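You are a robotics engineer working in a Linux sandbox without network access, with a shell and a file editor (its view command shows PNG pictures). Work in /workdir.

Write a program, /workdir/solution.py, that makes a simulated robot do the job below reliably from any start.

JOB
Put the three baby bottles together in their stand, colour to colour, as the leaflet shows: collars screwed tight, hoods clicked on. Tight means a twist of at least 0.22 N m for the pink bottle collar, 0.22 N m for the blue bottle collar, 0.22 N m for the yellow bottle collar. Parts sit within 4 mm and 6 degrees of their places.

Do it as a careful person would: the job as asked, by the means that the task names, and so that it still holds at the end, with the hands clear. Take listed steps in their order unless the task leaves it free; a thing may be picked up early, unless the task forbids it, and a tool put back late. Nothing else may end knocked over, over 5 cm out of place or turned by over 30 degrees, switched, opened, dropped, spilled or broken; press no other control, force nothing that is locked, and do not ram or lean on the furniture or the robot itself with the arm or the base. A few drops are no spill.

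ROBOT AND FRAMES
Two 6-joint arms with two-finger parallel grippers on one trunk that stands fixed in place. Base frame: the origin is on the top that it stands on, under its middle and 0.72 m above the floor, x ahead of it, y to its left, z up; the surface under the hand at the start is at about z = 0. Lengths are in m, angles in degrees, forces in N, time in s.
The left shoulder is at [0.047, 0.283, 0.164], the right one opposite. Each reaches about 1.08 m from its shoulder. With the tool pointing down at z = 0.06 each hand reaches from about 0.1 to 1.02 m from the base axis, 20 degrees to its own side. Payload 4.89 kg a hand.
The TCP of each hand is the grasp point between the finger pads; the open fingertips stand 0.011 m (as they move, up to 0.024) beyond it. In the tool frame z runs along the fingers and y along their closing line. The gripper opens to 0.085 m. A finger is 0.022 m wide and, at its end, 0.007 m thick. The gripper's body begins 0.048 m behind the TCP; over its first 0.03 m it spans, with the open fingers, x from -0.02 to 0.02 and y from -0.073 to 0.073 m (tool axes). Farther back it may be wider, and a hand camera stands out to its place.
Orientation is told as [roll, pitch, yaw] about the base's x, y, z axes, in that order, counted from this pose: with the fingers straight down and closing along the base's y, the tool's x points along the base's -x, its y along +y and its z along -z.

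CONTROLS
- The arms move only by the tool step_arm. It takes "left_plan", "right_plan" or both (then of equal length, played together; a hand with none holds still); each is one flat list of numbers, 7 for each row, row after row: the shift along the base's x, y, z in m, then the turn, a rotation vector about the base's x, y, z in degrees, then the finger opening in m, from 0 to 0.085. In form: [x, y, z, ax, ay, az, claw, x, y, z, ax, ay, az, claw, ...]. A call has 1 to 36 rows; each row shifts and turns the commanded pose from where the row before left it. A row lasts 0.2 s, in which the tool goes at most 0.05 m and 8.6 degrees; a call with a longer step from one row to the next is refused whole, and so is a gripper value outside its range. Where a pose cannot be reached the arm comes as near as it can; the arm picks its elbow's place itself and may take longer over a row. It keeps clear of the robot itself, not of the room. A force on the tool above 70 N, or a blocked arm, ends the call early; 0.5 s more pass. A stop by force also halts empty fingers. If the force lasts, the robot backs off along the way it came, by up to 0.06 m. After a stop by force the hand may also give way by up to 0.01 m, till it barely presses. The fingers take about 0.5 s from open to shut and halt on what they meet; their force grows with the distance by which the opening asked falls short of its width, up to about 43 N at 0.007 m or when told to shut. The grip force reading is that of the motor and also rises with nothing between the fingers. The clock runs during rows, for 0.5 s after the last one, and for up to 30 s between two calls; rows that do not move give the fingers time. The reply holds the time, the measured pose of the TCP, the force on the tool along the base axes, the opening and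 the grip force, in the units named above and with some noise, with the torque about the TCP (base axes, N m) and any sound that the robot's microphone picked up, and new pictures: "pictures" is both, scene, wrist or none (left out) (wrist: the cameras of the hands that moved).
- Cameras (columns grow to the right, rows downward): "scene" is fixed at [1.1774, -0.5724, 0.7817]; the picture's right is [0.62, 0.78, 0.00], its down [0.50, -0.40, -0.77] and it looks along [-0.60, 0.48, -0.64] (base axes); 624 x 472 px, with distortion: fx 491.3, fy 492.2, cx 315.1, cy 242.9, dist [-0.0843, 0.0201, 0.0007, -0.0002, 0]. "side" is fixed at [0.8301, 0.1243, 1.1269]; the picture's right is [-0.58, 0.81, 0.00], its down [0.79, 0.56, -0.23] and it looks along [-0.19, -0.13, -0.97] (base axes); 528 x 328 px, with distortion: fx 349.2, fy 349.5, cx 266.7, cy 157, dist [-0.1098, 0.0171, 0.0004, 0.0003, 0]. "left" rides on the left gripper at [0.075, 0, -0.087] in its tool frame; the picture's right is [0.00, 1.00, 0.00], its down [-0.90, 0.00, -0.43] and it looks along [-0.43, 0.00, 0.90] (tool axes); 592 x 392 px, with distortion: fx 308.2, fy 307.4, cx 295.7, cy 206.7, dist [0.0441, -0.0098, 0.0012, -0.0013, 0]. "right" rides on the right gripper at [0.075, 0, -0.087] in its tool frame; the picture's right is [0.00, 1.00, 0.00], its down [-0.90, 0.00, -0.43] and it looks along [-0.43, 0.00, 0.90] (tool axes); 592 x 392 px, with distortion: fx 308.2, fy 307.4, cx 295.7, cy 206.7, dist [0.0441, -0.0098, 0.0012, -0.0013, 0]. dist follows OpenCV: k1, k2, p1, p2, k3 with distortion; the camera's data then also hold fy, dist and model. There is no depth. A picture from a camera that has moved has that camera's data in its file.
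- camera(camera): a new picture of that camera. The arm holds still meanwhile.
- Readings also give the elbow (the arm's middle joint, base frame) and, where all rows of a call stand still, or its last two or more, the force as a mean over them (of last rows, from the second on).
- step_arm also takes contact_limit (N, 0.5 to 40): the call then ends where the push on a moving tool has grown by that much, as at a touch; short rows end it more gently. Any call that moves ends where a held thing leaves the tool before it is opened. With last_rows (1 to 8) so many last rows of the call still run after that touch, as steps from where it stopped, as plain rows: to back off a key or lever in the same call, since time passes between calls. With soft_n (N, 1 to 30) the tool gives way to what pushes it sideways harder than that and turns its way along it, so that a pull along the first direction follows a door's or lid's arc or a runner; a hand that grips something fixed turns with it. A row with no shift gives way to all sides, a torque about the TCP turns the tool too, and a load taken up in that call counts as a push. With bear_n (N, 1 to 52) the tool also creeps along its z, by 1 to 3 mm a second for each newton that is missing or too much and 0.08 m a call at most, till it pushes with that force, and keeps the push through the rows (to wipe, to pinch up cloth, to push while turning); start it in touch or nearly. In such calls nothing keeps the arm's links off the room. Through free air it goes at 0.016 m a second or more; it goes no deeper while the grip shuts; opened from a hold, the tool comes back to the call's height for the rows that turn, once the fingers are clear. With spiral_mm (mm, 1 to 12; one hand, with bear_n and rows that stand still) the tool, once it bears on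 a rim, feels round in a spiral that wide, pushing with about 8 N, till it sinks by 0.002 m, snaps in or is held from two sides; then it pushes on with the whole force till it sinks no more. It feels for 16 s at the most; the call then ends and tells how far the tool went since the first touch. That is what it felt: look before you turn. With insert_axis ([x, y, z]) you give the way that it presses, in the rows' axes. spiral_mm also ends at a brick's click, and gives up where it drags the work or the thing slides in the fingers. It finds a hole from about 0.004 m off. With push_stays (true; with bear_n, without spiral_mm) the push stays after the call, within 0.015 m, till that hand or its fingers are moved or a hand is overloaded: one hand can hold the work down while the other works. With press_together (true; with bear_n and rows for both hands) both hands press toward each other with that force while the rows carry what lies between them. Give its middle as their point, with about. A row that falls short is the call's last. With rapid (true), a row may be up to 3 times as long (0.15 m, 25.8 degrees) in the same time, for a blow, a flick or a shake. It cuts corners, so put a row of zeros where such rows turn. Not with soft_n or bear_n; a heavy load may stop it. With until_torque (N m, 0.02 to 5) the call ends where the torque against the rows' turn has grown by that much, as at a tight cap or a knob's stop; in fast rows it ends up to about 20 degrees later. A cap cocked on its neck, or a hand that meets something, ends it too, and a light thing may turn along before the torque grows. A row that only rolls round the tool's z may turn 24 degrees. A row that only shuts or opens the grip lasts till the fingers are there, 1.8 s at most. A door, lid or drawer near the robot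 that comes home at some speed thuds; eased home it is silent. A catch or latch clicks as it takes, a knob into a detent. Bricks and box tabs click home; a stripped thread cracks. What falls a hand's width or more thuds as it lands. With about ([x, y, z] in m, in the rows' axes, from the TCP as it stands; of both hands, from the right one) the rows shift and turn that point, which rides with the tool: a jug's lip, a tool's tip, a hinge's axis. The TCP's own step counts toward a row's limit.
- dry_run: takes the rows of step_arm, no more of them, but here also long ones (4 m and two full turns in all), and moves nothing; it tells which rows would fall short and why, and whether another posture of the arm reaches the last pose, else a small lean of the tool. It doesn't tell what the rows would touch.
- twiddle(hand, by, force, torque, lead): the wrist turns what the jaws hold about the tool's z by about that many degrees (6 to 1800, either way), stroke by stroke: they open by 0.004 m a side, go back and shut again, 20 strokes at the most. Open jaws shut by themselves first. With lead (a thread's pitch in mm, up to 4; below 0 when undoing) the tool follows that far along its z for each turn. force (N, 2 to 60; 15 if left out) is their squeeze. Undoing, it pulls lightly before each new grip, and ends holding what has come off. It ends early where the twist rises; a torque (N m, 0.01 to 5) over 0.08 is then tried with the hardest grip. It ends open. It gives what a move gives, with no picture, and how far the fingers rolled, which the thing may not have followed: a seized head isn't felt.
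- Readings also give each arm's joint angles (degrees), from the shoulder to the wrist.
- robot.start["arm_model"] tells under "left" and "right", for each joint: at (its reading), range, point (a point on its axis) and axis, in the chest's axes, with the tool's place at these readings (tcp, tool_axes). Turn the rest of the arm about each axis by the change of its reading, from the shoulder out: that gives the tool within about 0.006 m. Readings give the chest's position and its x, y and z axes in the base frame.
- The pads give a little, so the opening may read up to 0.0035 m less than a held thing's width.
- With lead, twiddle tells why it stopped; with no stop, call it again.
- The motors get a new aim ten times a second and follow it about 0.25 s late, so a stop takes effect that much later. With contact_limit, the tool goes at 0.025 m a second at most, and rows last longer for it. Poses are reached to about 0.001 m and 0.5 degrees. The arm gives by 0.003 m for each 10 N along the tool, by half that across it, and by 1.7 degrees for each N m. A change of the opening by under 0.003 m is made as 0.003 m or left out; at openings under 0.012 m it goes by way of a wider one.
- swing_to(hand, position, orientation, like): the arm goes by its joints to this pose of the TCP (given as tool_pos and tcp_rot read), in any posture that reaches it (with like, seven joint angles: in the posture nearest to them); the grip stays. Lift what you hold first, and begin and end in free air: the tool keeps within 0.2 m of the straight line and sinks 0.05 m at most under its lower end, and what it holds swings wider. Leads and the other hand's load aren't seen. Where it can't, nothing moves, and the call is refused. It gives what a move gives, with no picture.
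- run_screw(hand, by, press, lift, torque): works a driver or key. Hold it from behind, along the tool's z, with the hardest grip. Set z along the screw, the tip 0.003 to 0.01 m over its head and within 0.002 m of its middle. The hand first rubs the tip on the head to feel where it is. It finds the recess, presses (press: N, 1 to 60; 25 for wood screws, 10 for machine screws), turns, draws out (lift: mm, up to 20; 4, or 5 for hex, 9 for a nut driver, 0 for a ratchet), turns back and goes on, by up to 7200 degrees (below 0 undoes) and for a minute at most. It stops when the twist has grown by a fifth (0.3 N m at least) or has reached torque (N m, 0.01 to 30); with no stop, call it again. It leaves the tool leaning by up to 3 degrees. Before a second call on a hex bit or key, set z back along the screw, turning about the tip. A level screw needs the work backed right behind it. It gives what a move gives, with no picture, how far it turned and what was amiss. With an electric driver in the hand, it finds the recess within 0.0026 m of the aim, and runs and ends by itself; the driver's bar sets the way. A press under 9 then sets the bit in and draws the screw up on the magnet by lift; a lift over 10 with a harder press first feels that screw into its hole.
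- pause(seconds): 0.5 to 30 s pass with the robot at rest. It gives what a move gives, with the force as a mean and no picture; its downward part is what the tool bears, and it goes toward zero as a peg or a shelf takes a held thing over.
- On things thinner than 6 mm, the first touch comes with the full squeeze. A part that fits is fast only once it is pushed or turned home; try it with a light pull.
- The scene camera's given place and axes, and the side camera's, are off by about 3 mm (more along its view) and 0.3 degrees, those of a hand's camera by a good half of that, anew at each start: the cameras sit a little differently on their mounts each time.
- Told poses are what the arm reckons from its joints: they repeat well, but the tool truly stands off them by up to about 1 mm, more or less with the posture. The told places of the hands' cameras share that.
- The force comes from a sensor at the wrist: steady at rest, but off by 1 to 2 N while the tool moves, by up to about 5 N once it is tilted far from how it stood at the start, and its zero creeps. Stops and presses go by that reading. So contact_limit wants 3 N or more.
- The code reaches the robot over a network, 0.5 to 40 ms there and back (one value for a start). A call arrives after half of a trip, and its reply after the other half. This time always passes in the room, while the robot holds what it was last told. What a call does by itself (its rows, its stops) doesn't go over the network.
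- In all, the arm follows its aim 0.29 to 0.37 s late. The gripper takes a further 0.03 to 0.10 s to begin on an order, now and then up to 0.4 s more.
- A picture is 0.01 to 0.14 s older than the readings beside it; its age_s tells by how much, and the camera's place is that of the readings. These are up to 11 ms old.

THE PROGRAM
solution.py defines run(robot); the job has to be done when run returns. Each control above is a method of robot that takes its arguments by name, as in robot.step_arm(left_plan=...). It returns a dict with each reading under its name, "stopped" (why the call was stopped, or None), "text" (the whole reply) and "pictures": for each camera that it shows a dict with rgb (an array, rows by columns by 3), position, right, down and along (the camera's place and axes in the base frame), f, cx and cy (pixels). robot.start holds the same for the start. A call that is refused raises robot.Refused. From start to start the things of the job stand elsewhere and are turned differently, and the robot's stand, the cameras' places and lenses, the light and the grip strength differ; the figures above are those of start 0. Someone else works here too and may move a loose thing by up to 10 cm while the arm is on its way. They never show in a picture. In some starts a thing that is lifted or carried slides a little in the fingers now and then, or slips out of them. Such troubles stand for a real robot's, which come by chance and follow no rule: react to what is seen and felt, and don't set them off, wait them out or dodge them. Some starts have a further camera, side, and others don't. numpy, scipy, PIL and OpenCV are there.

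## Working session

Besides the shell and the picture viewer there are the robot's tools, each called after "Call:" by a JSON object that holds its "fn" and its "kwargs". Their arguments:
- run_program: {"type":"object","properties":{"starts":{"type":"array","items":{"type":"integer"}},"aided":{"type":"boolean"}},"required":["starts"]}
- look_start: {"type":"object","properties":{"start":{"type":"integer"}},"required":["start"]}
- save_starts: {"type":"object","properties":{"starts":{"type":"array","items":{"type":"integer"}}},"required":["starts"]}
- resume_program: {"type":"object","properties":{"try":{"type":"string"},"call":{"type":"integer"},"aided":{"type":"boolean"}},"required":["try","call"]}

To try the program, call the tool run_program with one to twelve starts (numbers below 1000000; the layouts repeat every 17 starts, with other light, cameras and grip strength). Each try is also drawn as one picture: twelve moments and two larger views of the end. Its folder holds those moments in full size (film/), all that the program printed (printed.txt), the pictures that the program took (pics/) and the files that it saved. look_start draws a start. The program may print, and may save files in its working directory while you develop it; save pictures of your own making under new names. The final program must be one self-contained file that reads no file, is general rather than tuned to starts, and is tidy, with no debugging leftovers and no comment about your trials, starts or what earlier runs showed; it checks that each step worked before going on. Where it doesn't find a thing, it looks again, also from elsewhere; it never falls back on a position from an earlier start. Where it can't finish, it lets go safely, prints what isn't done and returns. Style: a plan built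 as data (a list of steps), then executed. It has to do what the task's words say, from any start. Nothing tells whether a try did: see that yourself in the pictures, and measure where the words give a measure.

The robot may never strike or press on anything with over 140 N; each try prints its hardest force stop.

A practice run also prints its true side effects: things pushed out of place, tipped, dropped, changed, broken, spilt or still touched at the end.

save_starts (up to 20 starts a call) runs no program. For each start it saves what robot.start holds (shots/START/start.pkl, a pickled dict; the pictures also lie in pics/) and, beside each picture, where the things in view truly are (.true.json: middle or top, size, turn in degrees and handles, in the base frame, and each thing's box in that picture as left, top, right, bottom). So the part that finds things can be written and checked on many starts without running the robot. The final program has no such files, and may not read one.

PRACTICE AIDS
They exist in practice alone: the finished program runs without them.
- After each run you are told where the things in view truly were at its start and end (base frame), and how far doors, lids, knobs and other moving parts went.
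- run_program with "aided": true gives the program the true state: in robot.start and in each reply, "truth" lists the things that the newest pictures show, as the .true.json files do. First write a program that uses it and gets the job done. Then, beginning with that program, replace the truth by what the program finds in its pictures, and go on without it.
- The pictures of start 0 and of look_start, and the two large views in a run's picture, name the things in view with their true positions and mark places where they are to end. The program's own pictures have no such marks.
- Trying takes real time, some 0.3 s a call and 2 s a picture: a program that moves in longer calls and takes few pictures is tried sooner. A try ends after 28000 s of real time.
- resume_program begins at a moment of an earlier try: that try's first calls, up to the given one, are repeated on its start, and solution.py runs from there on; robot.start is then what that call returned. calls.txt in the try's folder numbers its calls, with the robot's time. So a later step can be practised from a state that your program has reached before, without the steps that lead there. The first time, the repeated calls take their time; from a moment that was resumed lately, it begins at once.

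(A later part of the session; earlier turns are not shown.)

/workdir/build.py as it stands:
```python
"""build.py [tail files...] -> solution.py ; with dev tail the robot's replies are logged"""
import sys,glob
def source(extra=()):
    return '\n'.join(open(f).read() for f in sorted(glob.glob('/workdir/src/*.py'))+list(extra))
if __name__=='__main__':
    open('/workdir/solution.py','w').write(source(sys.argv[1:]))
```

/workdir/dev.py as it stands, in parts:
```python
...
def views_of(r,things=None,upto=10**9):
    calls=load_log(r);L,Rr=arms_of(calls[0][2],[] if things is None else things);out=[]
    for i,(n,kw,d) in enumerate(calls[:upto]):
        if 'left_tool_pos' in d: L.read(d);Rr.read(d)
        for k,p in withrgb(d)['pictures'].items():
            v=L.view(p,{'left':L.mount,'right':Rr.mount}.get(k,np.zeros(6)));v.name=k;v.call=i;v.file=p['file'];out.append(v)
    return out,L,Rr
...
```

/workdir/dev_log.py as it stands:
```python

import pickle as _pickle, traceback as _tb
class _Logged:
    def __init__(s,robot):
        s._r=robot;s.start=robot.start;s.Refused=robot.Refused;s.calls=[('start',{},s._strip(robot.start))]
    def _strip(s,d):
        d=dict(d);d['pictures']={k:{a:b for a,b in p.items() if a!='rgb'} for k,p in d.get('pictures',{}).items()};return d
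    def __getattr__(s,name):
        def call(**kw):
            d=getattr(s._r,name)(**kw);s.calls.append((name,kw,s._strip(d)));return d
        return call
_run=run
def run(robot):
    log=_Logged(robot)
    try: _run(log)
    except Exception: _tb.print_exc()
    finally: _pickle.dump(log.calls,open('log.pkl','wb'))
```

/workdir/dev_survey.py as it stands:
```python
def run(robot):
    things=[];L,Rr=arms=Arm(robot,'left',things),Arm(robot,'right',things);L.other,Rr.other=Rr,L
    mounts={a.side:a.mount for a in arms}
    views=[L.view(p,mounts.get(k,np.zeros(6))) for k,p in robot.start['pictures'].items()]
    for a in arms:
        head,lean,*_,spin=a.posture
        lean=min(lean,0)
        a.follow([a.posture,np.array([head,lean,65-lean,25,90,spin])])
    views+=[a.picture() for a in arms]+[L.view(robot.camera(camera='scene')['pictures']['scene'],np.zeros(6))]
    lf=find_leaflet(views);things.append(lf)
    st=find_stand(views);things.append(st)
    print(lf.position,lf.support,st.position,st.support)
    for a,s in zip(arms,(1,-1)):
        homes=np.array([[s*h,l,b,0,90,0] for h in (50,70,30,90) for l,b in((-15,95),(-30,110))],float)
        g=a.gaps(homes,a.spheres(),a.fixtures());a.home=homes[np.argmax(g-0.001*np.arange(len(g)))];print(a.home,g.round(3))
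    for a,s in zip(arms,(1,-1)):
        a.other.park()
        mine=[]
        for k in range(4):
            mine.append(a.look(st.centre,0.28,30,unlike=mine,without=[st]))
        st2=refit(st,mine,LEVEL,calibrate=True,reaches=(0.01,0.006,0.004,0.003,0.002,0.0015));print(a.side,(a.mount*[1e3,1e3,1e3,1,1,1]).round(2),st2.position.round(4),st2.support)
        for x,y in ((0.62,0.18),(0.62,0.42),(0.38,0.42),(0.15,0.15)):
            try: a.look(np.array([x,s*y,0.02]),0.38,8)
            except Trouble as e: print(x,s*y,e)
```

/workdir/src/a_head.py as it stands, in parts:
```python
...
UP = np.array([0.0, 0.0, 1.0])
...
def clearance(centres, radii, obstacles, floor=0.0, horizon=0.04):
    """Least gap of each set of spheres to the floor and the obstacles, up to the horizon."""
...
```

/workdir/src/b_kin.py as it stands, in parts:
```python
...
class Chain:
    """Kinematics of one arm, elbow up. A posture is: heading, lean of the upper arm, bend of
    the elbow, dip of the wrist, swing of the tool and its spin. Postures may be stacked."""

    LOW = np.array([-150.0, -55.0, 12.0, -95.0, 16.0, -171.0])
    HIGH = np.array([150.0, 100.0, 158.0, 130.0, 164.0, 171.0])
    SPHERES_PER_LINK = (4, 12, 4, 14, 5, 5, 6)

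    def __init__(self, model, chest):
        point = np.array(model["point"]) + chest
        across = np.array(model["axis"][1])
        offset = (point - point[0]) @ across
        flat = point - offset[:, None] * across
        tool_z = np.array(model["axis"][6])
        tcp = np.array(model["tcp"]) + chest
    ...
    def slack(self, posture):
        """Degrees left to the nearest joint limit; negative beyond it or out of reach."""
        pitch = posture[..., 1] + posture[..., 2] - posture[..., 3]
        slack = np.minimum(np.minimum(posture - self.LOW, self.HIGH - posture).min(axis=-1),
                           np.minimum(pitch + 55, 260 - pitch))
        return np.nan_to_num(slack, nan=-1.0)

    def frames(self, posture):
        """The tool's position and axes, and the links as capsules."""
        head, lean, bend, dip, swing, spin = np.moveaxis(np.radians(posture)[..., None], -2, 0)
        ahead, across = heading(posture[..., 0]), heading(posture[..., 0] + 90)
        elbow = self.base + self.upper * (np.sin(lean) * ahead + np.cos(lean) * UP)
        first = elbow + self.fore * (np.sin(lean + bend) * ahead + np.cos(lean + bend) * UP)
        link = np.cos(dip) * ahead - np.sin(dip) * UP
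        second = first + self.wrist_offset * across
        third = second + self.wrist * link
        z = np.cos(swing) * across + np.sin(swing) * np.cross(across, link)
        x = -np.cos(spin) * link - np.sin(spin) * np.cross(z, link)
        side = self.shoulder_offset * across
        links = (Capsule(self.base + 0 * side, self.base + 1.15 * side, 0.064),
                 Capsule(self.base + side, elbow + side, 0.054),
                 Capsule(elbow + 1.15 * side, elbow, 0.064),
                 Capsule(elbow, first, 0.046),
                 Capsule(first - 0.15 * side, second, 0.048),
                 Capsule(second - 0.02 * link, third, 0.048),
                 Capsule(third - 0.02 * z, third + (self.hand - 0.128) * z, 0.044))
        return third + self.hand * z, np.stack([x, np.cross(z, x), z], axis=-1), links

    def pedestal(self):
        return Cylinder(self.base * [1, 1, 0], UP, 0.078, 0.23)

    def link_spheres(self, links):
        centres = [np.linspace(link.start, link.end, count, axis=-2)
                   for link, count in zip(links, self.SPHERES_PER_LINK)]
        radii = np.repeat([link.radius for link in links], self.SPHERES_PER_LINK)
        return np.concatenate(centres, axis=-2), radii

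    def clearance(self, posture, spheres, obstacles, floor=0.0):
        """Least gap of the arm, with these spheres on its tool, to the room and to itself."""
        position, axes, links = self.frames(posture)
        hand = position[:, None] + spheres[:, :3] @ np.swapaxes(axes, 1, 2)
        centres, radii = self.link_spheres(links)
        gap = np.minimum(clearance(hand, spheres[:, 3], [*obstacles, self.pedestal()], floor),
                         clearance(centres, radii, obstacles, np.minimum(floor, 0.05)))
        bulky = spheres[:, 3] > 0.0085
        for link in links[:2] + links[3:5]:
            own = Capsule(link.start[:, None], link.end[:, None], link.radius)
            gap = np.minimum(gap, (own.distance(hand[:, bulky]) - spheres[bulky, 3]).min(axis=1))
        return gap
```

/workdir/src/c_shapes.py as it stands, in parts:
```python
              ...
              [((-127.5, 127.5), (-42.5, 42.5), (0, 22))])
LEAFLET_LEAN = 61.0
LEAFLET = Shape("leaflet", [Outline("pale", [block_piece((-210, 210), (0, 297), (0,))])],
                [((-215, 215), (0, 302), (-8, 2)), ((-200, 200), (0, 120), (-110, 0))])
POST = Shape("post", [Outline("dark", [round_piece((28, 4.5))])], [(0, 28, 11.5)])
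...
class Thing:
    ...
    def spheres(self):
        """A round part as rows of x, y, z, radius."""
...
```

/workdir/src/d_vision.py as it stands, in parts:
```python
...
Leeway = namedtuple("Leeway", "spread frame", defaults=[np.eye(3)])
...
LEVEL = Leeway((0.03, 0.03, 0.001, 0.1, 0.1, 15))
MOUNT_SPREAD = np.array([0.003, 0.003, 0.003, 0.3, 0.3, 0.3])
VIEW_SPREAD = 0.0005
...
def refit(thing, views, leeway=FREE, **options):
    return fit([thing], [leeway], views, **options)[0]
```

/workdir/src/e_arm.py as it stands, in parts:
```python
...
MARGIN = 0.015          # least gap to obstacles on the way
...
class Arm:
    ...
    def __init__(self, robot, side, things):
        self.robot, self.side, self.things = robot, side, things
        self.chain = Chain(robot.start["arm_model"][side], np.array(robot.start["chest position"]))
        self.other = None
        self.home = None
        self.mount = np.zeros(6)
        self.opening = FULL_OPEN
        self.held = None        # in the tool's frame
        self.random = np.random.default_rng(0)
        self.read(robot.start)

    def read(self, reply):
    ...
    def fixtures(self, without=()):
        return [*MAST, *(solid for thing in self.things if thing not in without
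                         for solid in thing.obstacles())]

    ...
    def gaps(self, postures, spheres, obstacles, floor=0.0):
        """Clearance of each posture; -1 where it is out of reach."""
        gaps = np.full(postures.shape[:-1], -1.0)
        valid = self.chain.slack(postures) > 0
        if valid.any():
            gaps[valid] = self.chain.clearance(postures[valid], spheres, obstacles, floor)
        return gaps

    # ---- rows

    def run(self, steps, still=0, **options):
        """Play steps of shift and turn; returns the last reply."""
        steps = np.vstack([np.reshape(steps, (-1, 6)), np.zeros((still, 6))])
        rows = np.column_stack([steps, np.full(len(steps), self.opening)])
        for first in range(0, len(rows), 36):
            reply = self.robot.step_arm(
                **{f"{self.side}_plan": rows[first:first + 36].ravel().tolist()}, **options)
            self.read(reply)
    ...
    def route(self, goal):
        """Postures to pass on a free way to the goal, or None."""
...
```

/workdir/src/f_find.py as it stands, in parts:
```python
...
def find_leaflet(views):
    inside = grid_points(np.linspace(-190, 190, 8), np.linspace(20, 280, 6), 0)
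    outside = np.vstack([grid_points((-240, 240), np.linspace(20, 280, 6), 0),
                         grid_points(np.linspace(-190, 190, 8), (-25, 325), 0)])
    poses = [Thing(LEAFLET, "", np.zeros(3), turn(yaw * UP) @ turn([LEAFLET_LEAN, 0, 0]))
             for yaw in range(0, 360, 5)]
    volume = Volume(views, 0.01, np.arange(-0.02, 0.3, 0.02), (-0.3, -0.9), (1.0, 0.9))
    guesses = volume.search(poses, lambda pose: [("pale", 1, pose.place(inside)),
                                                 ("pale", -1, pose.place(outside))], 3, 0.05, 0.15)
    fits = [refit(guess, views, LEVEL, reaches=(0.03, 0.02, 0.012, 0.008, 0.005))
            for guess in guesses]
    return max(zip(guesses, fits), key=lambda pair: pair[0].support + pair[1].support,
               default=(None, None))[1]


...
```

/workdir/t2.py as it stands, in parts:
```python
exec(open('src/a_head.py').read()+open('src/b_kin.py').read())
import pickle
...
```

View /workdir/v/m.png

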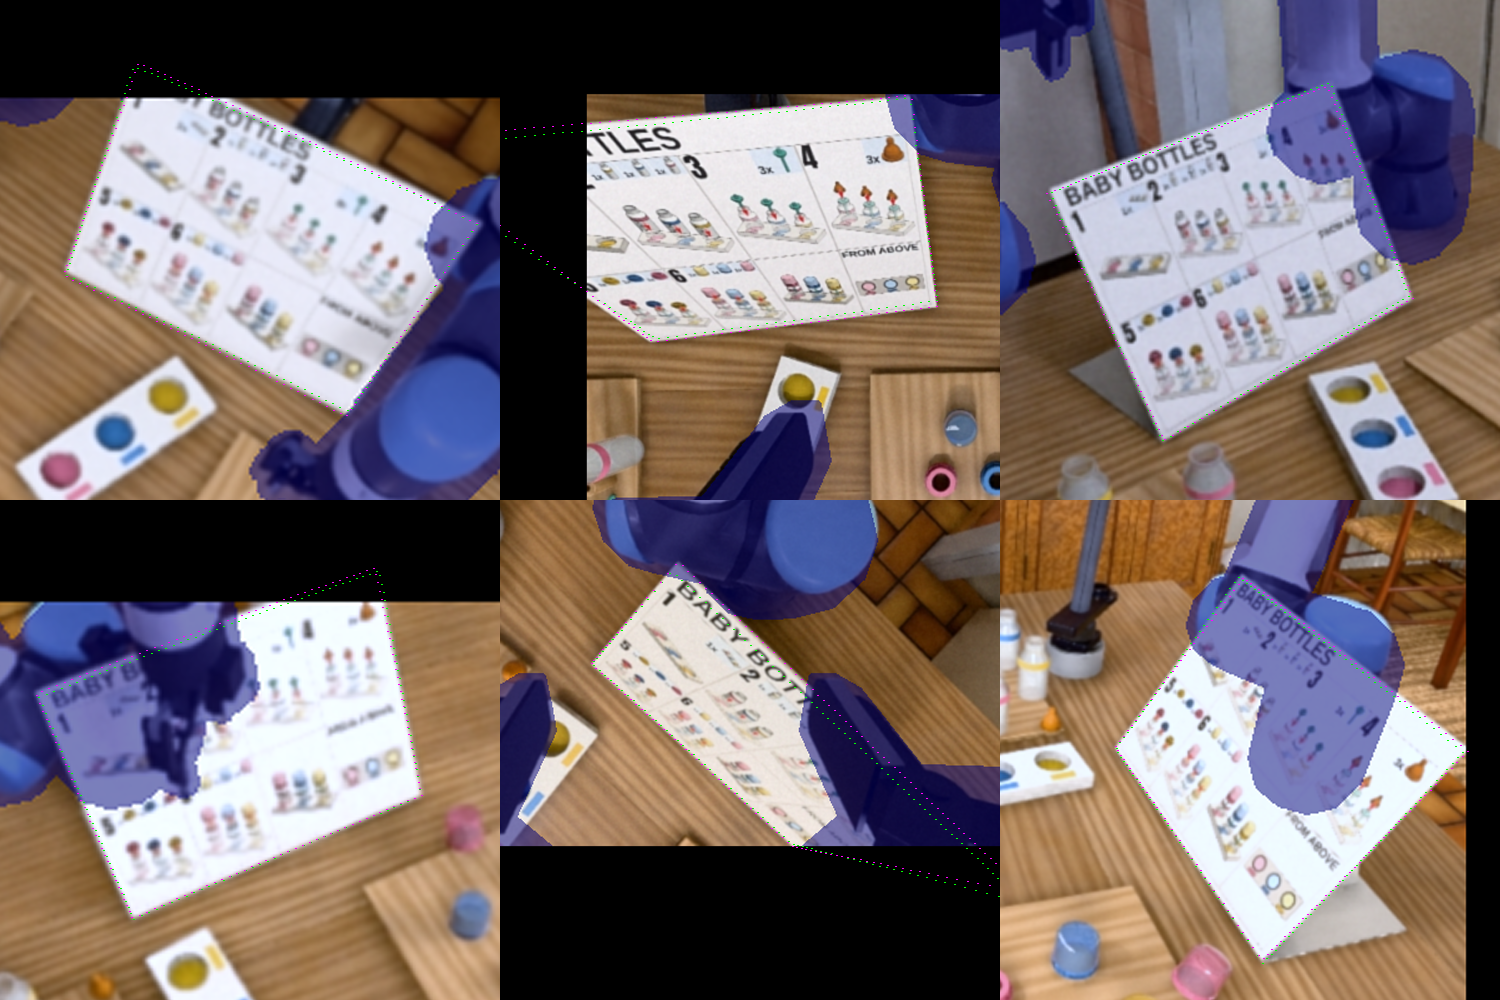

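```bash
cd /workdir && python3 - <<'E'
def sub(f,a,b):
    s=open(f).read();assert a in s,(f,a);open(f,'w').write(s.replace(a,b))
sub('src/c_shapes.py','LEAFLET_LEAN = 61.0','LEAFLET_LEAN = 58.0')
sub('src/f_find.py','Thing(LEAFLET, "", np.zeros(3),','Thing(LEAFLET, "", 0.005 * UP,')
sub('src/f_find.py','refit(guess, views, LEVEL, reaches=(0.03, 0.02, 0.012, 0.008, 0.005))','refit(guess, views, LEANING, reaches=(0.03, 0.02, 0.012, 0.008, 0.005))')
sub('src/d_vision.py','MOUNT_SPREAD =','LEANING = Leeway((0.03, 0.03, 0.002, 0.5, 0.5, 15))\nMOUNT_SPREAD =')
sub('src/e_arm.py','''        valid = self.chain.slack(postures) > 0
''','''        valid = self.chain.slack(postures) > 0
        valid[valid] = self.open_ground[self.ground_cells(postures[valid])]
''')
sub('src/e_arm.py','''    # ---- rows
''','''    def ground_cells(self, postures):
        return tuple(np.round((postures[..., :2] - Chain.LOW[:2]) / 2).astype(int).T)

    def settle_in(self):
        """Work out which headings and leans the upper arm can get to, and a place to rest."""
        grid = np.stack(np.meshgrid(*map(np.arange, Chain.LOW[:2], Chain.HIGH[:2] + 2, (2, 2)),
                                    90, 0, 90, 0, indexing="ij"), axis=-1)[:, :, 0, 0, 0, 0]
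        centres, radii = self.chain.link_spheres(self.chain.frames(grid)[2])
        upper = sum(Chain.SPHERES_PER_LINK[:2])
        gaps = clearance(centres[:, :, :upper], radii[:upper], self.fixtures())
        here = self.ground_cells(self.posture)
        regions, _ = ndimage.label(gaps > min(MARGIN, gaps[here] - 0.001))
        self.open_ground = regions == regions[here]
        outward = np.sign(self.chain.base[1])
        homes = np.array([[outward * head, lean, 65 - lean, 0, 90, 0]
                          for head in (40, 25, 10, -5, -20) for lean in (-30, -15, -45, 0)])
        gaps = self.gaps(homes, self.spheres(), self.fixtures())
        self.home = homes[np.argmax(np.minimum(gaps, MARGIN + 0.005))]

    # ---- rows
''')
sub('src/e_arm.py','''        self.home = None
''','''        self.home = self.open_ground = None
''')
s=open('dev_survey.py').read()
a=s.index('    for a,s in zip(arms,(1,-1)):\n        homes');b=s.index('    for a,s in zip(arms,(1,-1)):\n        a.other')
s=s[:a]+'    for a in arms: a.settle_in()\n'+s[b:]
s=s.replace('print(lf.position,lf.support,st.position,st.support)','print(lf.position.round(3),round(lf.support,2),round(st.support,2))')
open('dev_survey.py','w').write(s)
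E
cat > t4.py <<'E'
from dev import *
for r in ('015_start0','015_start11'):
    vs,L,Rr=views_of(r)
    lf=find_leaflet(vs[:7]);L.things.append(lf);print(lf.support)
    for a in (L,Rr):
        t=time.time();a.settle_in();print(a.home,time.time()-t,a.open_ground.shape,[(l,(np.where(a.open_ground[:,(l+55)//2])[0][[0,-1]]*2-150).tolist()) for l in (-30,0,30,50)], a.route(a.home) is not None)
E
python3 t4.py;python3 build.py dev_survey.py dev_log.py
```

```text
0.5675944898188329
[ -5. -30.  95.   0.  90.   0.] 0.04381895065307617 (151, 79) [(-30, [-150, 2]), (0, [-150, -4]), (30, [-150, -30]), (50, [-150, -54])] True
[-40. -30.  95.   0.  90.   0.] 0.036687374114990234 (151, 79) [(-30, [-150, 150]), (0, [-150, 150]), (30, [-150, 150]), (50, [-150, 150])] True
0.7465191629019287
[-20. -30.  95.   0.  90.   0.] 0.044130802154541016 (151, 79) [(-30, [-150, 30]), (0, [-150, 16]), (30, [-150, 2]), (50, [-150, -2])] True
[-40. -30.  95.   0.  90.   0.] 0.02736949920654297 (151, 79) [(-30, [-150, 150]), (0, [-150, 150]), (30, [-150, 150]), (50, [-150, 150])] True
```

```bash
cd /workdir && cat > ed.py <<'E'
def sub(f,a,b):
    f='/workdir/src/'+f if '/' not in f else f
    s=open(f).read();assert s.count(a)==1,(f,s.count(a),a);open(f,'w').write(s.replace(a,b))
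E
python3 - <<'E'
from ed import sub
sub('b_kin.py','SPHERES_PER_LINK = (4, 12, 4, 14, 5, 5, 6)','SPHERES_PER_LINK = (8, 22, 4, 14, 5, 5, 6)')
sub('b_kin.py','self.base + 1.15 * side, 0.064)','self.base + 1.15 * side, 0.06)')
sub('b_kin.py','elbow + side, 0.054)','elbow + side, 0.05)')
sub('b_kin.py','''    def link_spheres(self, links):
        centres = [np.linspace(link.start, link.end, count, axis=-2)
                   for link, count in zip(links, self.SPHERES_PER_LINK)]
        radii = np.repeat([link.radius for link in links], self.SPHERES_PER_LINK)
        return np.concatenate(centres, axis=-2), radii
''','''    def link_spheres(self, links, which):
        links, counts = links[which], self.SPHERES_PER_LINK[which]
        centres = [np.linspace(link.start, link.end, count, axis=-2)
                   for link, count in zip(links, counts)]
        return np.concatenate(centres, axis=-2), np.repeat([link.radius for link in links], counts)

    def upper_clearance(self, links, obstacles):
        """The upper arm's place is known so well that its gap counts several times over."""
        return 4 * (clearance(*self.link_spheres(links, slice(2)), obstacles) - 0.002)
''')
sub('b_kin.py','''        centres, radii = self.link_spheres(links)
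        gap = np.minimum(clearance(hand, spheres[:, 3], [*obstacles, self.pedestal()], floor),
                         clearance(centres, radii, obstacles, np.minimum(floor, 0.05)))
''','''        gap = np.min([clearance(hand, spheres[:, 3], [*obstacles, self.pedestal()], floor),
                      clearance(*self.link_spheres(links, slice(2, None)), obstacles, floor),
                      self.upper_clearance(links, obstacles)], axis=0)
''')
sub('e_arm.py','''        centres, radii = self.chain.link_spheres(self.chain.frames(grid)[2])
        upper = sum(Chain.SPHERES_PER_LINK[:2])
        gaps = clearance(centres[:, :, :upper], radii[:upper], self.fixtures())
''','''        gaps = self.chain.upper_clearance(self.chain.frames(grid)[2], self.fixtures())
''')
sub('c_shapes.py','((-215, 215), (0, 302), (-8, 2))','((-212, 212), (0, 299), (-6, 1))')
E
python3 t4.py;python3 build.py dev_survey.py dev_log.py
```

```text
0.5711604410298771
[ -5. -30.  95.   0.  90.   0.] 0.0703744888305664 (151, 79) [(-30, [-150, 10]), (0, [-150, 10]), (30, [-150, 10]), (50, [-150, 10])] True
[-40. -30.  95.   0.  90.   0.] 0.06046152114868164 (151, 79) [(-30, [-150, 150]), (0, [-150, 150]), (30, [-150, 150]), (50, [-150, 150])] True
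0.7465975177593095
[ -5. -30.  95.   0.  90.   0.] 0.200639009475708 (151, 79) [(-30, [-150, 30]), (0, [-150, 18]), (30, [-150, -10]), (50, [-150, -16])] True
[-40. -30.  95.   0.  90.   0.] 0.07400846481323242 (151, 79) [(-30, [-150, 150]), (0, [-150, 150]), (30, [-150, 150]), (50, [-150, 150])] True
```

Call:
{"fn": "run_program", "kwargs": {"starts": [17,18,19,21,24,25,30,33], "aided": true}}

```text
start 17: the program ran to its end; ended at 60 s after 37 calls; force stops 0; side effects: none; picture: runs/016_start17/film.png
truly, at the start (base frame, m): bottle stand middle [0.473, 0.02, 0.011], turned 161.0 degrees; pink feeding bottle middle [0.473, -0.199, 0.059], turned -100.0 degrees; vent tube middle [0.661, -0.378, 0.04], turned 15.0 degrees; bottle teat middle [0.594, -0.436, 0.023], turned 162.0 degrees; blue feeding bottle middle [0.436, -0.5, 0.024], turned -178.0 degrees; vent tube middle [0.57, -0.228, 0.021], turned 71.0 degrees; bottle teat middle [0.565, -0.306, 0.027], turned 126.0 degrees; yellow feeding bottle middle [0.413, -0.305, 0.059], turned 90.0 degrees; vent tube middle [0.496, -0.272, 0.021], turned 77.0 degrees; bottle teat middle [0.64, -0.231, 0.027], turned 108.0 degrees; pink bottle collar middle [0.529, 0.252, 0.02], turned 41.0 degrees; pink bottle hood middle [0.36, 0.375, 0.027], turned 87.0 degrees; blue bottle collar middle [0.529, 0.336, 0.02], turned -175.0 degrees; blue bottle hood middle [0.449, 0.282, 0.031], turned 180.0 degrees; yellow bottle collar middle [0.662, 0.277, 0.016], turned 39.0 degrees; yellow bottle hood middle [0.513, 0.409, 0.026], turned 167.0 degrees
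truly, at the end (base frame, m): bottle stand middle [0.473, 0.02, 0.011], turned 161.0 degrees; pink feeding bottle middle [0.473, -0.199, 0.059], turned -100.0 degrees; vent tube middle [0.661, -0.378, 0.04], turned 15.0 degrees; bottle teat middle [0.594, -0.436, 0.023], turned 162.0 degrees; blue feeding bottle middle [0.436, -0.5, 0.024], turned -178.0 degrees; vent tube middle [0.57, -0.228, 0.021], turned 71.0 degrees; bottle teat middle [0.565, -0.306, 0.027], turned 126.0 degrees; yellow feeding bottle middle [0.413, -0.305, 0.059], turned 90.0 degrees; vent tube middle [0.496, -0.272, 0.021], turned 77.0 degrees; bottle teat middle [0.64, -0.231, 0.027], turned 108.0 degrees; pink bottle collar middle [0.529, 0.252, 0.02], turned 41.0 degrees; pink bottle hood middle [0.36, 0.375, 0.027], turned 87.0 degrees; blue bottle collar middle [0.529, 0.336, 0.02], turned -175.0 degrees; blue bottle hood middle [0.449, 0.282, 0.031], turned 180.0 degrees; yellow bottle collar middle [0.662, 0.277, 0.016], turned 39.0 degrees; yellow bottle hood middle [0.513, 0.409, 0.026], turned 167.0 degrees
[0.29  0.039 0.   ] 0.68 0.8
left [ 0.48  0.76  2.24 -0.04  0.1   0.07] [0.473  0.0203 0.0005] 0.9408131892455891
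0.15 0.15 the left arm finds no free way
right [-0.22  2.99  0.02 -0.07 -0.01 -0.03] [ 0.4733  0.0203 -0.    ] 0.9504772562594246

start 18: the program ran to its end; ended at 43 s after 23 calls; force stops 0; side effects: none; picture: runs/016_start18/film.png
truly, at the start (base frame, m): bottle stand middle [0.464, -0.016, 0.011], turned 87.0 degrees; pink feeding bottle middle [0.319, -0.206, 0.025], turned 91.0 degrees; vent tube middle [0.491, -0.384, 0.021], turned 5.0 degrees; bottle teat middle [0.583, -0.367, 0.027], turned 68.0 degrees; blue feeding bottle middle [0.413, -0.389, 0.059], turned 90.0 degrees; vent tube middle [0.538, -0.262, 0.021], turned -88.0 degrees; bottle teat middle [0.548, -0.196, 0.027], turned 18.0 degrees; yellow feeding bottle middle [0.428, -0.283, 0.059], turned 59.0 degrees; vent tube middle [0.624, -0.438, 0.04], turned 43.0 degrees; bottle teat middle [0.624, -0.168, 0.021], turned 42.0 degrees; pink bottle collar middle [0.637, 0.253, 0.02], turned 42.0 degrees; pink bottle hood middle [0.354, 0.257, 0.029], turned -87.0 degrees; blue bottle collar middle [0.566, 0.398, 0.016], turned 150.0 degrees; blue bottle hood middle [0.504, 0.236, 0.031], turned 20.0 degrees; yellow bottle collar middle [0.573, 0.159, 0.02], turned -24.0 degrees; yellow bottle hood middle [0.456, 0.363, 0.031], turned 115.0 degrees
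truly, at the end (base frame, m): bottle stand middle [0.464, -0.016, 0.011], turned 87.0 degrees; pink feeding bottle middle [0.319, -0.206, 0.025], turned 91.0 degrees; vent tube middle [0.491, -0.384, 0.021], turned 5.0 degrees; bottle teat middle [0.583, -0.367, 0.027], turned 68.0 degrees; blue feeding bottle middle [0.413, -0.389, 0.059], turned 90.0 degrees; vent tube middle [0.538, -0.262, 0.021], turned -88.0 degrees; bottle teat middle [0.548, -0.196, 0.027], turned 18.0 degrees; yellow feeding bottle middle [0.428, -0.283, 0.059], turned 59.0 degrees; vent tube middle [0.624, -0.438, 0.04], turned 43.0 degrees; bottle teat middle [0.624, -0.168, 0.021], turned 42.0 degrees; pink bottle collar middle [0.637, 0.253, 0.02], turned 42.0 degrees; pink bottle hood middle [0.354, 0.257, 0.029], turned -87.0 degrees; blue bottle collar middle [0.566, 0.398, 0.016], turned 150.0 degrees; blue bottle hood middle [0.504, 0.236, 0.031], turned 20.0 degrees; yellow bottle collar middle [0.573, 0.159, 0.02], turned -24.0 degrees; yellow bottle hood middle [0.456, 0.363, 0.031], turned 115.0 degrees
[ 0.277 -0.037  0.006] 0.58 0.81
left [ 1.28 -0.91  1.08 -0.01  0.04  0.2 ] [ 4.643e-01 -1.590e-02  1.000e-04] 0.9050531880974234
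Traceback (most recent call last):
  File "solution.py", line 1016, in run
    try: _run(log)
         ~~~~^^^^^
  File "solution.py", line 993, in run
    a.other.park()
    ~~~~~~~~~~~~^^
  File "solution.py", line 899, in park
    self.travel(self.home)
    ~~~~~~~~~~~^^^^^^^^^^^
  File "solution.py", line 894, in travel
    return self.follow(way)
           ~~~~~~~~~~~^^^^^
  File "solution.py", line 887, in follow
    raise Trouble(f"the {self.side} arm did not arrive: {reply['stopped']}")
<run_path>.Trouble: the left arm did not arrive: stopped in row 9 (left hand): the arm was blocked; the commanded pose is now the measured one

start 19: the program ran to its end; ended at 63 s after 37 calls; force stops 0; side effects: none; picture: runs/016_start19/film.png
truly, at the start (base frame, m): bottle stand middle [0.471, 0.027, 0.011], turned 161.0 degrees; pink feeding bottle middle [0.449, -0.221, 0.059], turned -103.0 degrees; vent tube middle [0.535, -0.429, 0.04], turned -14.0 degrees; bottle teat middle [0.604, -0.439, 0.021], turned 120.0 degrees; blue feeding bottle middle [0.429, -0.398, 0.059], turned -124.0 degrees; vent tube middle [0.614, -0.294, 0.021], turned -141.0 degrees; bottle teat middle [0.448, -0.311, 0.027], turned 107.0 degrees; yellow feeding bottle middle [0.366, -0.236, 0.059], turned 32.0 degrees; vent tube middle [0.649, -0.358, 0.04], turned -156.0 degrees; bottle teat middle [0.619, -0.2, 0.027], turned -52.0 degrees; pink bottle collar middle [0.637, 0.267, 0.02], turned 33.0 degrees; pink bottle hood middle [0.505, 0.149, 0.031], turned 4.0 degrees; blue bottle collar middle [0.539, 0.379, 0.02], turned -33.0 degrees; blue bottle hood middle [0.518, 0.282, 0.031], turned -91.0 degrees; yellow bottle collar middle [0.65, 0.376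, 0.016], turned -96.0 degrees; yellow bottle hood middle [0.434, 0.393, 0.027], turned 75.0 degrees
truly, at the end (base frame, m): bottle stand middle [0.471, 0.027, 0.011], turned 161.0 degrees; pink feeding bottle middle [0.449, -0.221, 0.059], turned -103.0 degrees; vent tube middle [0.535, -0.429, 0.04], turned -14.0 degrees; bottle teat middle [0.604, -0.439, 0.021], turned 120.0 degrees; blue feeding bottle middle [0.429, -0.398, 0.059], turned -124.0 degrees; vent tube middle [0.614, -0.294, 0.021], turned -141.0 degrees; bottle teat middle [0.448, -0.311, 0.027], turned 107.0 degrees; yellow feeding bottle middle [0.366, -0.236, 0.059], turned 32.0 degrees; vent tube middle [0.649, -0.358, 0.04], turned -156.0 degrees; bottle teat middle [0.619, -0.2, 0.027], turned -52.0 degrees; pink bottle collar middle [0.637, 0.267, 0.02], turned 33.0 degrees; pink bottle hood middle [0.505, 0.149, 0.031], turned 4.0 degrees; blue bottle collar middle [0.539, 0.379, 0.02], turned -33.0 degrees; blue bottle hood middle [0.518, 0.282, 0.031], turned -91.0 degrees; yellow bottle collar middle [0.65, 0.376, 0.016], turned -96.0 degrees; yellow bottle hood middle [0.434, 0.393, 0.027], turned 75.0 degrees
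[0.287 0.003 0.005] 0.59 0.59
left [ 0.41 -0.41  5.41  0.01  0.07  0.01] [0.4712 0.0279 0.0005] 0.9170943913884638
right [-2.83  2.13  0.69 -0.18  0.06  0.04] [0.4705 0.0272 0.0007] 0.9349727493743707
0.15 -0.15 the right arm finds no free way

start 21: the program ran to its end; ended at 63 s after 35 calls; force stops 0; side effects: none; picture: runs/016_start21/film.png
truly, at the start (base frame, m): bottle stand middle [0.424, -0.119, 0.011], turned 71.0 degrees; pink feeding bottle middle [0.302, -0.378, 0.024], turned 91.0 degrees; vent tube middle [0.662, -0.317, 0.04], turned 10.0 degrees; bottle teat middle [0.509, -0.539, 0.022], turned -169.0 degrees; blue feeding bottle middle [0.421, -0.594, 0.024], turned -175.0 degrees; vent tube middle [0.442, -0.341, 0.021], turned 148.0 degrees; bottle teat middle [0.487, -0.473, 0.027], turned -165.0 degrees; yellow feeding bottle middle [0.581, -0.505, 0.059], turned 64.0 degrees; vent tube middle [0.658, -0.465, 0.04], turned 75.0 degrees; bottle teat middle [0.552, -0.383, 0.027], turned 15.0 degrees; pink bottle collar middle [0.542, 0.181, 0.02], turned 115.0 degrees; pink bottle hood middle [0.656, 0.157, 0.027], turned 116.0 degrees; blue bottle collar middle [0.587, 0.288, 0.02], turned -19.0 degrees; blue bottle hood middle [0.406, 0.211, 0.031], turned -58.0 degrees; yellow bottle collar middle [0.481, 0.085, 0.02], turned 112.0 degrees; yellow bottle hood middle [0.495, 0.286, 0.031], turned -112.0 degrees
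truly, at the end (base frame, m): bottle stand middle [0.424, -0.119, 0.011], turned 71.0 degrees; pink feeding bottle middle [0.302, -0.378, 0.024], turned 91.0 degrees; vent tube middle [0.662, -0.317, 0.04], turned 10.0 degrees; bottle teat middle [0.509, -0.539, 0.022], turned -169.0 degrees; blue feeding bottle middle [0.421, -0.594, 0.024], turned -175.0 degrees; vent tube middle [0.442, -0.341, 0.021], turned 148.0 degrees; bottle teat middle [0.487, -0.473, 0.027], turned -165.0 degrees; yellow feeding bottle middle [0.581, -0.505, 0.059], turned 64.0 degrees; vent tube middle [0.658, -0.465, 0.04], turned 75.0 degrees; bottle teat middle [0.552, -0.383, 0.027], turned 15.0 degrees; pink bottle collar middle [0.542, 0.181, 0.02], turned 115.0 degrees; pink bottle hood middle [0.656, 0.157, 0.027], turned 116.0 degrees; blue bottle collar middle [0.587, 0.288, 0.02], turned -19.0 degrees; blue bottle hood middle [0.406, 0.211, 0.031], turned -58.0 degrees; yellow bottle collar middle [0.481, 0.085, 0.02], turned 112.0 degrees; yellow bottle hood middle [0.495, 0.286, 0.031], turned -112.0 degrees
[ 0.263 -0.026  0.003] 0.48 0.68
left [ 1.69 -5.76 -0.83 -0.12  0.05 -0.02] [ 0.4234 -0.1197 -0.0067] 0.8875097700082918
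0.15 0.15 the left arm finds no free way
right [-0.51 -2.1   6.24 -0.13 -0.03 -0.01] [ 0.4234 -0.1201 -0.0064] 0.8762952941829852
0.15 -0.15 the right arm finds no free way

start 24: the program ran to its end; ended at 63 s after 37 calls; force stops 0; side effects: none; picture: runs/016_start24/film.png
truly, at the start (base frame, m): bottle stand middle [0.443, 0.026, 0.011], turned 98.0 degrees; pink feeding bottle middle [0.32, -0.212, 0.025], turned 88.0 degrees; vent tube middle [0.581, -0.438, 0.04], turned -23.0 degrees; bottle teat middle [0.659, -0.187, 0.022], turned 173.0 degrees; blue feeding bottle middle [0.443, -0.4, 0.059], turned 159.0 degrees; vent tube middle [0.663, -0.255, 0.04], turned 9.0 degrees; bottle teat middle [0.657, -0.343, 0.023], turned 55.0 degrees; yellow feeding bottle middle [0.413, -0.305, 0.059], turned 89.0 degrees; vent tube middle [0.488, -0.182, 0.016], turned -67.0 degrees; bottle teat middle [0.552, -0.283, 0.027], turned -120.0 degrees; pink bottle collar middle [0.619, 0.316, 0.02], turned 14.0 degrees; pink bottle hood middle [0.531, 0.229, 0.031], turned -53.0 degrees; blue bottle collar middle [0.581, 0.378, 0.02], turned 98.0 degrees; blue bottle hood middle [0.491, 0.314, 0.031], turned -180.0 degrees; yellow bottle collar middle [0.647, 0.227, 0.02], turned -169.0 degrees; yellow bottle hood middle [0.42, 0.303, 0.031], turned -157.0 degrees
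truly, at the end (base frame, m): bottle stand middle [0.443, 0.026, 0.011], turned 98.0 degrees; pink feeding bottle middle [0.32, -0.212, 0.025], turned 88.0 degrees; vent tube middle [0.581, -0.438, 0.04], turned -23.0 degrees; bottle teat middle [0.659, -0.187, 0.022], turned 173.0 degrees; blue feeding bottle middle [0.443, -0.4, 0.059], turned 159.0 degrees; vent tube middle [0.663, -0.255, 0.04], turned 9.0 degrees; bottle teat middle [0.657, -0.343, 0.023], turned 55.0 degrees; yellow feeding bottle middle [0.413, -0.305, 0.059], turned 89.0 degrees; vent tube middle [0.488, -0.182, 0.016], turned -67.0 degrees; bottle teat middle [0.552, -0.283, 0.027], turned -120.0 degrees; pink bottle collar middle [0.619, 0.316, 0.02], turned 14.0 degrees; pink bottle hood middle [0.531, 0.229, 0.031], turned -53.0 degrees; blue bottle collar middle [0.581, 0.378, 0.02], turned 98.0 degrees; blue bottle hood middle [0.491, 0.314, 0.031], turned -180.0 degrees; yellow bottle collar middle [0.647, 0.227, 0.02], turned -169.0 degrees; yellow bottle hood middle [0.42, 0.303, 0.031], turned -157.0 degrees
[ 0.269 -0.041  0.007] 0.63 0.74
left [2.05 0.52 5.07 0.13 0.12 0.04] [ 0.4428  0.0264 -0.0018] 0.915446777356705
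right [-1.62  1.8   0.16  0.08  0.05  0.12] [ 0.4435  0.0264 -0.0023] 0.9399443591818356
0.15 -0.15 the right arm finds no free way

start 25: the program ran to its end; ended at 65 s after 39 calls; force stops 0; side effects: none; picture: runs/016_start25/film.png
truly, at the start (base frame, m): bottle stand middle [0.473, -0.02, 0.011], turned 90.0 degrees; pink feeding bottle middle [0.552, -0.489, 0.025], turned -3.0 degrees; vent tube middle [0.549, -0.31, 0.021], turned -33.0 degrees; bottle teat middle [0.663, -0.354, 0.022], turned -31.0 degrees; blue feeding bottle middle [0.413, -0.389, 0.059], turned 90.0 degrees; vent tube middle [0.479, -0.32, 0.021], turned 177.0 degrees; bottle teat middle [0.656, -0.43, 0.022], turned 12.0 degrees; yellow feeding bottle middle [0.327, -0.118, 0.025], turned -161.0 degrees; vent tube middle [0.47, -0.237, 0.021], turned 37.0 degrees; bottle teat middle [0.549, -0.237, 0.027], turned 25.0 degrees; pink bottle collar middle [0.573, 0.285, 0.02], turned -73.0 degrees; pink bottle hood middle [0.414, 0.231, 0.031], turned -38.0 degrees; blue bottle collar middle [0.55, 0.365, 0.02], turned 150.0 degrees; blue bottle hood middle [0.38, 0.314, 0.031], turned 84.0 degrees; yellow bottle collar middle [0.515, 0.158, 0.02], turned 173.0 degrees; yellow bottle hood middle [0.384, 0.406, 0.026], turned -102.0 degrees
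truly, at the end (base frame, m): bottle stand middle [0.473, -0.02, 0.011], turned 90.0 degrees; pink feeding bottle middle [0.552, -0.489, 0.025], turned -3.0 degrees; vent tube middle [0.549, -0.31, 0.021], turned -33.0 degrees; bottle teat middle [0.663, -0.354, 0.022], turned -31.0 degrees; blue feeding bottle middle [0.413, -0.389, 0.059], turned 90.0 degrees; vent tube middle [0.479, -0.32, 0.021], turned 177.0 degrees; bottle teat middle [0.656, -0.43, 0.022], turned 12.0 degrees; yellow feeding bottle middle [0.327, -0.118, 0.025], turned -161.0 degrees; vent tube middle [0.47, -0.237, 0.021], turned 37.0 degrees; bottle teat middle [0.549, -0.237, 0.027], turned 25.0 degrees; pink bottle collar middle [0.573, 0.285, 0.02], turned -73.0 degrees; pink bottle hood middle [0.414, 0.231, 0.031], turned -38.0 degrees; blue bottle collar middle [0.55, 0.365, 0.02], turned 150.0 degrees; blue bottle hood middle [0.38, 0.314, 0.031], turned 84.0 degrees; yellow bottle collar middle [0.515, 0.158, 0.02], turned 173.0 degrees; yellow bottle hood middle [0.384, 0.406, 0.026], turned -102.0 degrees
[ 0.301 -0.041  0.008] 0.66 0.83
left [-0.4   0.23  0.97  0.11  0.08  0.04] [ 0.4731 -0.0196  0.0009] 0.9336249405178074
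right [-2.04  0.67 -0.7  -0.15  0.13 -0.05] [ 0.4728 -0.0186  0.0006] 0.9299706541527539

start 30: the program ran to its end; ended at 59 s after 37 calls; force stops 0; side effects: none; picture: runs/016_start30/film.png
truly, at the start (base frame, m): bottle stand middle [0.391, 0.076, 0.011], turned 45.0 degrees; pink feeding bottle middle [0.344, -0.143, 0.059], turned -107.0 degrees; vent tube middle [0.213, -0.195, 0.021], turned -17.0 degrees; bottle teat middle [0.172, -0.27, 0.022], turned 100.0 degrees; blue feeding bottle middle [0.1, -0.097, 0.059], turned 124.0 degrees; vent tube middle [0.126, -0.221, 0.04], turned -146.0 degrees; bottle teat middle [0.261, -0.271, 0.027], turned -48.0 degrees; yellow feeding bottle middle [0.203, 0.009, 0.059], turned 86.0 degrees; vent tube middle [0.198, -0.131, 0.021], turned 141.0 degrees; bottle teat middle [0.337, -0.238, 0.022], turned 51.0 degrees; pink bottle collar middle [0.689, 0.155, 0.02], turned 92.0 degrees; pink bottle hood middle [0.62, 0.11, 0.031], turned 61.0 degrees; blue bottle collar middle [0.745, 0.27, 0.02], turned -153.0 degrees; blue bottle hood middle [0.612, 0.226, 0.031], turned 126.0 degrees; yellow bottle collar middle [0.464, 0.298, 0.02], turned -162.0 degrees; yellow bottle hood middle [0.688, 0.343, 0.031], turned 104.0 degrees
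truly, at the end (base frame, m): bottle stand middle [0.391, 0.076, 0.011], turned 45.0 degrees; pink feeding bottle middle [0.344, -0.143, 0.059], turned -107.0 degrees; vent tube middle [0.213, -0.195, 0.021], turned -17.0 degrees; bottle teat middle [0.172, -0.27, 0.022], turned 100.0 degrees; blue feeding bottle middle [0.1, -0.097, 0.059], turned 124.0 degrees; vent tube middle [0.126, -0.221, 0.04], turned -146.0 degrees; bottle teat middle [0.261, -0.271, 0.027], turned -48.0 degrees; yellow feeding bottle middle [0.203, 0.009, 0.059], turned 86.0 degrees; vent tube middle [0.198, -0.131, 0.021], turned 141.0 degrees; bottle teat middle [0.337, -0.238, 0.022], turned 51.0 degrees; pink bottle collar middle [0.689, 0.155, 0.02], turned 92.0 degrees; pink bottle hood middle [0.62, 0.11, 0.031], turned 61.0 degrees; blue bottle collar middle [0.745, 0.27, 0.02], turned -153.0 degrees; blue bottle hood middle [0.612, 0.226, 0.031], turned 126.0 degrees; yellow bottle collar middle [0.464, 0.298, 0.02], turned -162.0 degrees; yellow bottle hood middle [0.688, 0.343, 0.031], turned 104.0 degrees
[0.355 0.288 0.009] 0.73 0.87
left [ 0.91 -0.51  3.67  0.19 -0.1  -0.07] [0.3911 0.0747 0.001 ] 0.9175836898547186
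0.38 0.42 the left arm finds no free way
right [ 0.32  1.74  0.3  -0.12  0.04  0.06] [0.3909 0.0753 0.0008] 0.861411439946146

start 33: the program ran to its end; ended at 61 s after 39 calls; force stops 0; side effects: none; picture: runs/016_start33/film.png
truly, at the start (base frame, m): bottle stand middle [0.428, 0.078, 0.011], turned 84.0 degrees; pink feeding bottle middle [0.528, -0.116, 0.059], turned 56.0 degrees; vent tube middle [0.37, -0.241, 0.016], turned 163.0 degrees; bottle teat middle [0.65, -0.316, 0.027], turned 49.0 degrees; blue feeding bottle middle [0.392, -0.131, 0.059], turned 0.0 degrees; vent tube middle [0.45, -0.114, 0.016], turned 18.0 degrees; bottle teat middle [0.562, -0.281, 0.027], turned -95.0 degrees; yellow feeding bottle middle [0.439, -0.223, 0.059], turned 107.0 degrees; vent tube middle [0.656, -0.25, 0.017], turned -78.0 degrees; bottle teat middle [0.633, -0.132, 0.027], turned -77.0 degrees; pink bottle collar middle [0.426, 0.463, 0.02], turned -70.0 degrees; pink bottle hood middle [0.62, 0.237, 0.031], turned 75.0 degrees; blue bottle collar middle [0.613, 0.4, 0.02], turned 164.0 degrees; blue bottle hood middle [0.411, 0.36, 0.031], turned 0.0 degrees; yellow bottle collar middle [0.663, 0.305, 0.016], turned -84.0 degrees; yellow bottle hood middle [0.513, 0.351, 0.031], turned -106.0 degrees
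truly, at the end (base frame, m): bottle stand middle [0.428, 0.078, 0.011], turned 84.0 degrees; pink feeding bottle middle [0.528, -0.116, 0.059], turned 56.0 degrees; vent tube middle [0.37, -0.241, 0.016], turned 163.0 degrees; bottle teat middle [0.65, -0.316, 0.027], turned 49.0 degrees; blue feeding bottle middle [0.392, -0.131, 0.059], turned 0.0 degrees; vent tube middle [0.45, -0.114, 0.016], turned 18.0 degrees; bottle teat middle [0.562, -0.281, 0.027], turned -95.0 degrees; yellow feeding bottle middle [0.439, -0.223, 0.059], turned 107.0 degrees; vent tube middle [0.656, -0.25, 0.017], turned -78.0 degrees; bottle teat middle [0.633, -0.132, 0.027], turned -77.0 degrees; pink bottle collar middle [0.426, 0.463, 0.02], turned -70.0 degrees; pink bottle hood middle [0.62, 0.237, 0.031], turned 75.0 degrees; blue bottle collar middle [0.613, 0.4, 0.02], turned 164.0 degrees; blue bottle hood middle [0.411, 0.36, 0.031], turned 0.0 degrees; yellow bottle collar middle [0.663, 0.305, 0.016], turned -84.0 degrees; yellow bottle hood middle [0.513, 0.351, 0.031], turned -106.0 degrees
[0.314 0.145 0.009] 0.65 0.91
left [-0.19 -0.01  0.34 -0.02 -0.08 -0.13] [0.4291 0.077  0.    ] 0.9493194582331224
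right [-3.01  3.84  2.52  0.09  0.04 -0.21] [4.286e-01 7.760e-02 3.000e-04] 0.942956545841374
```

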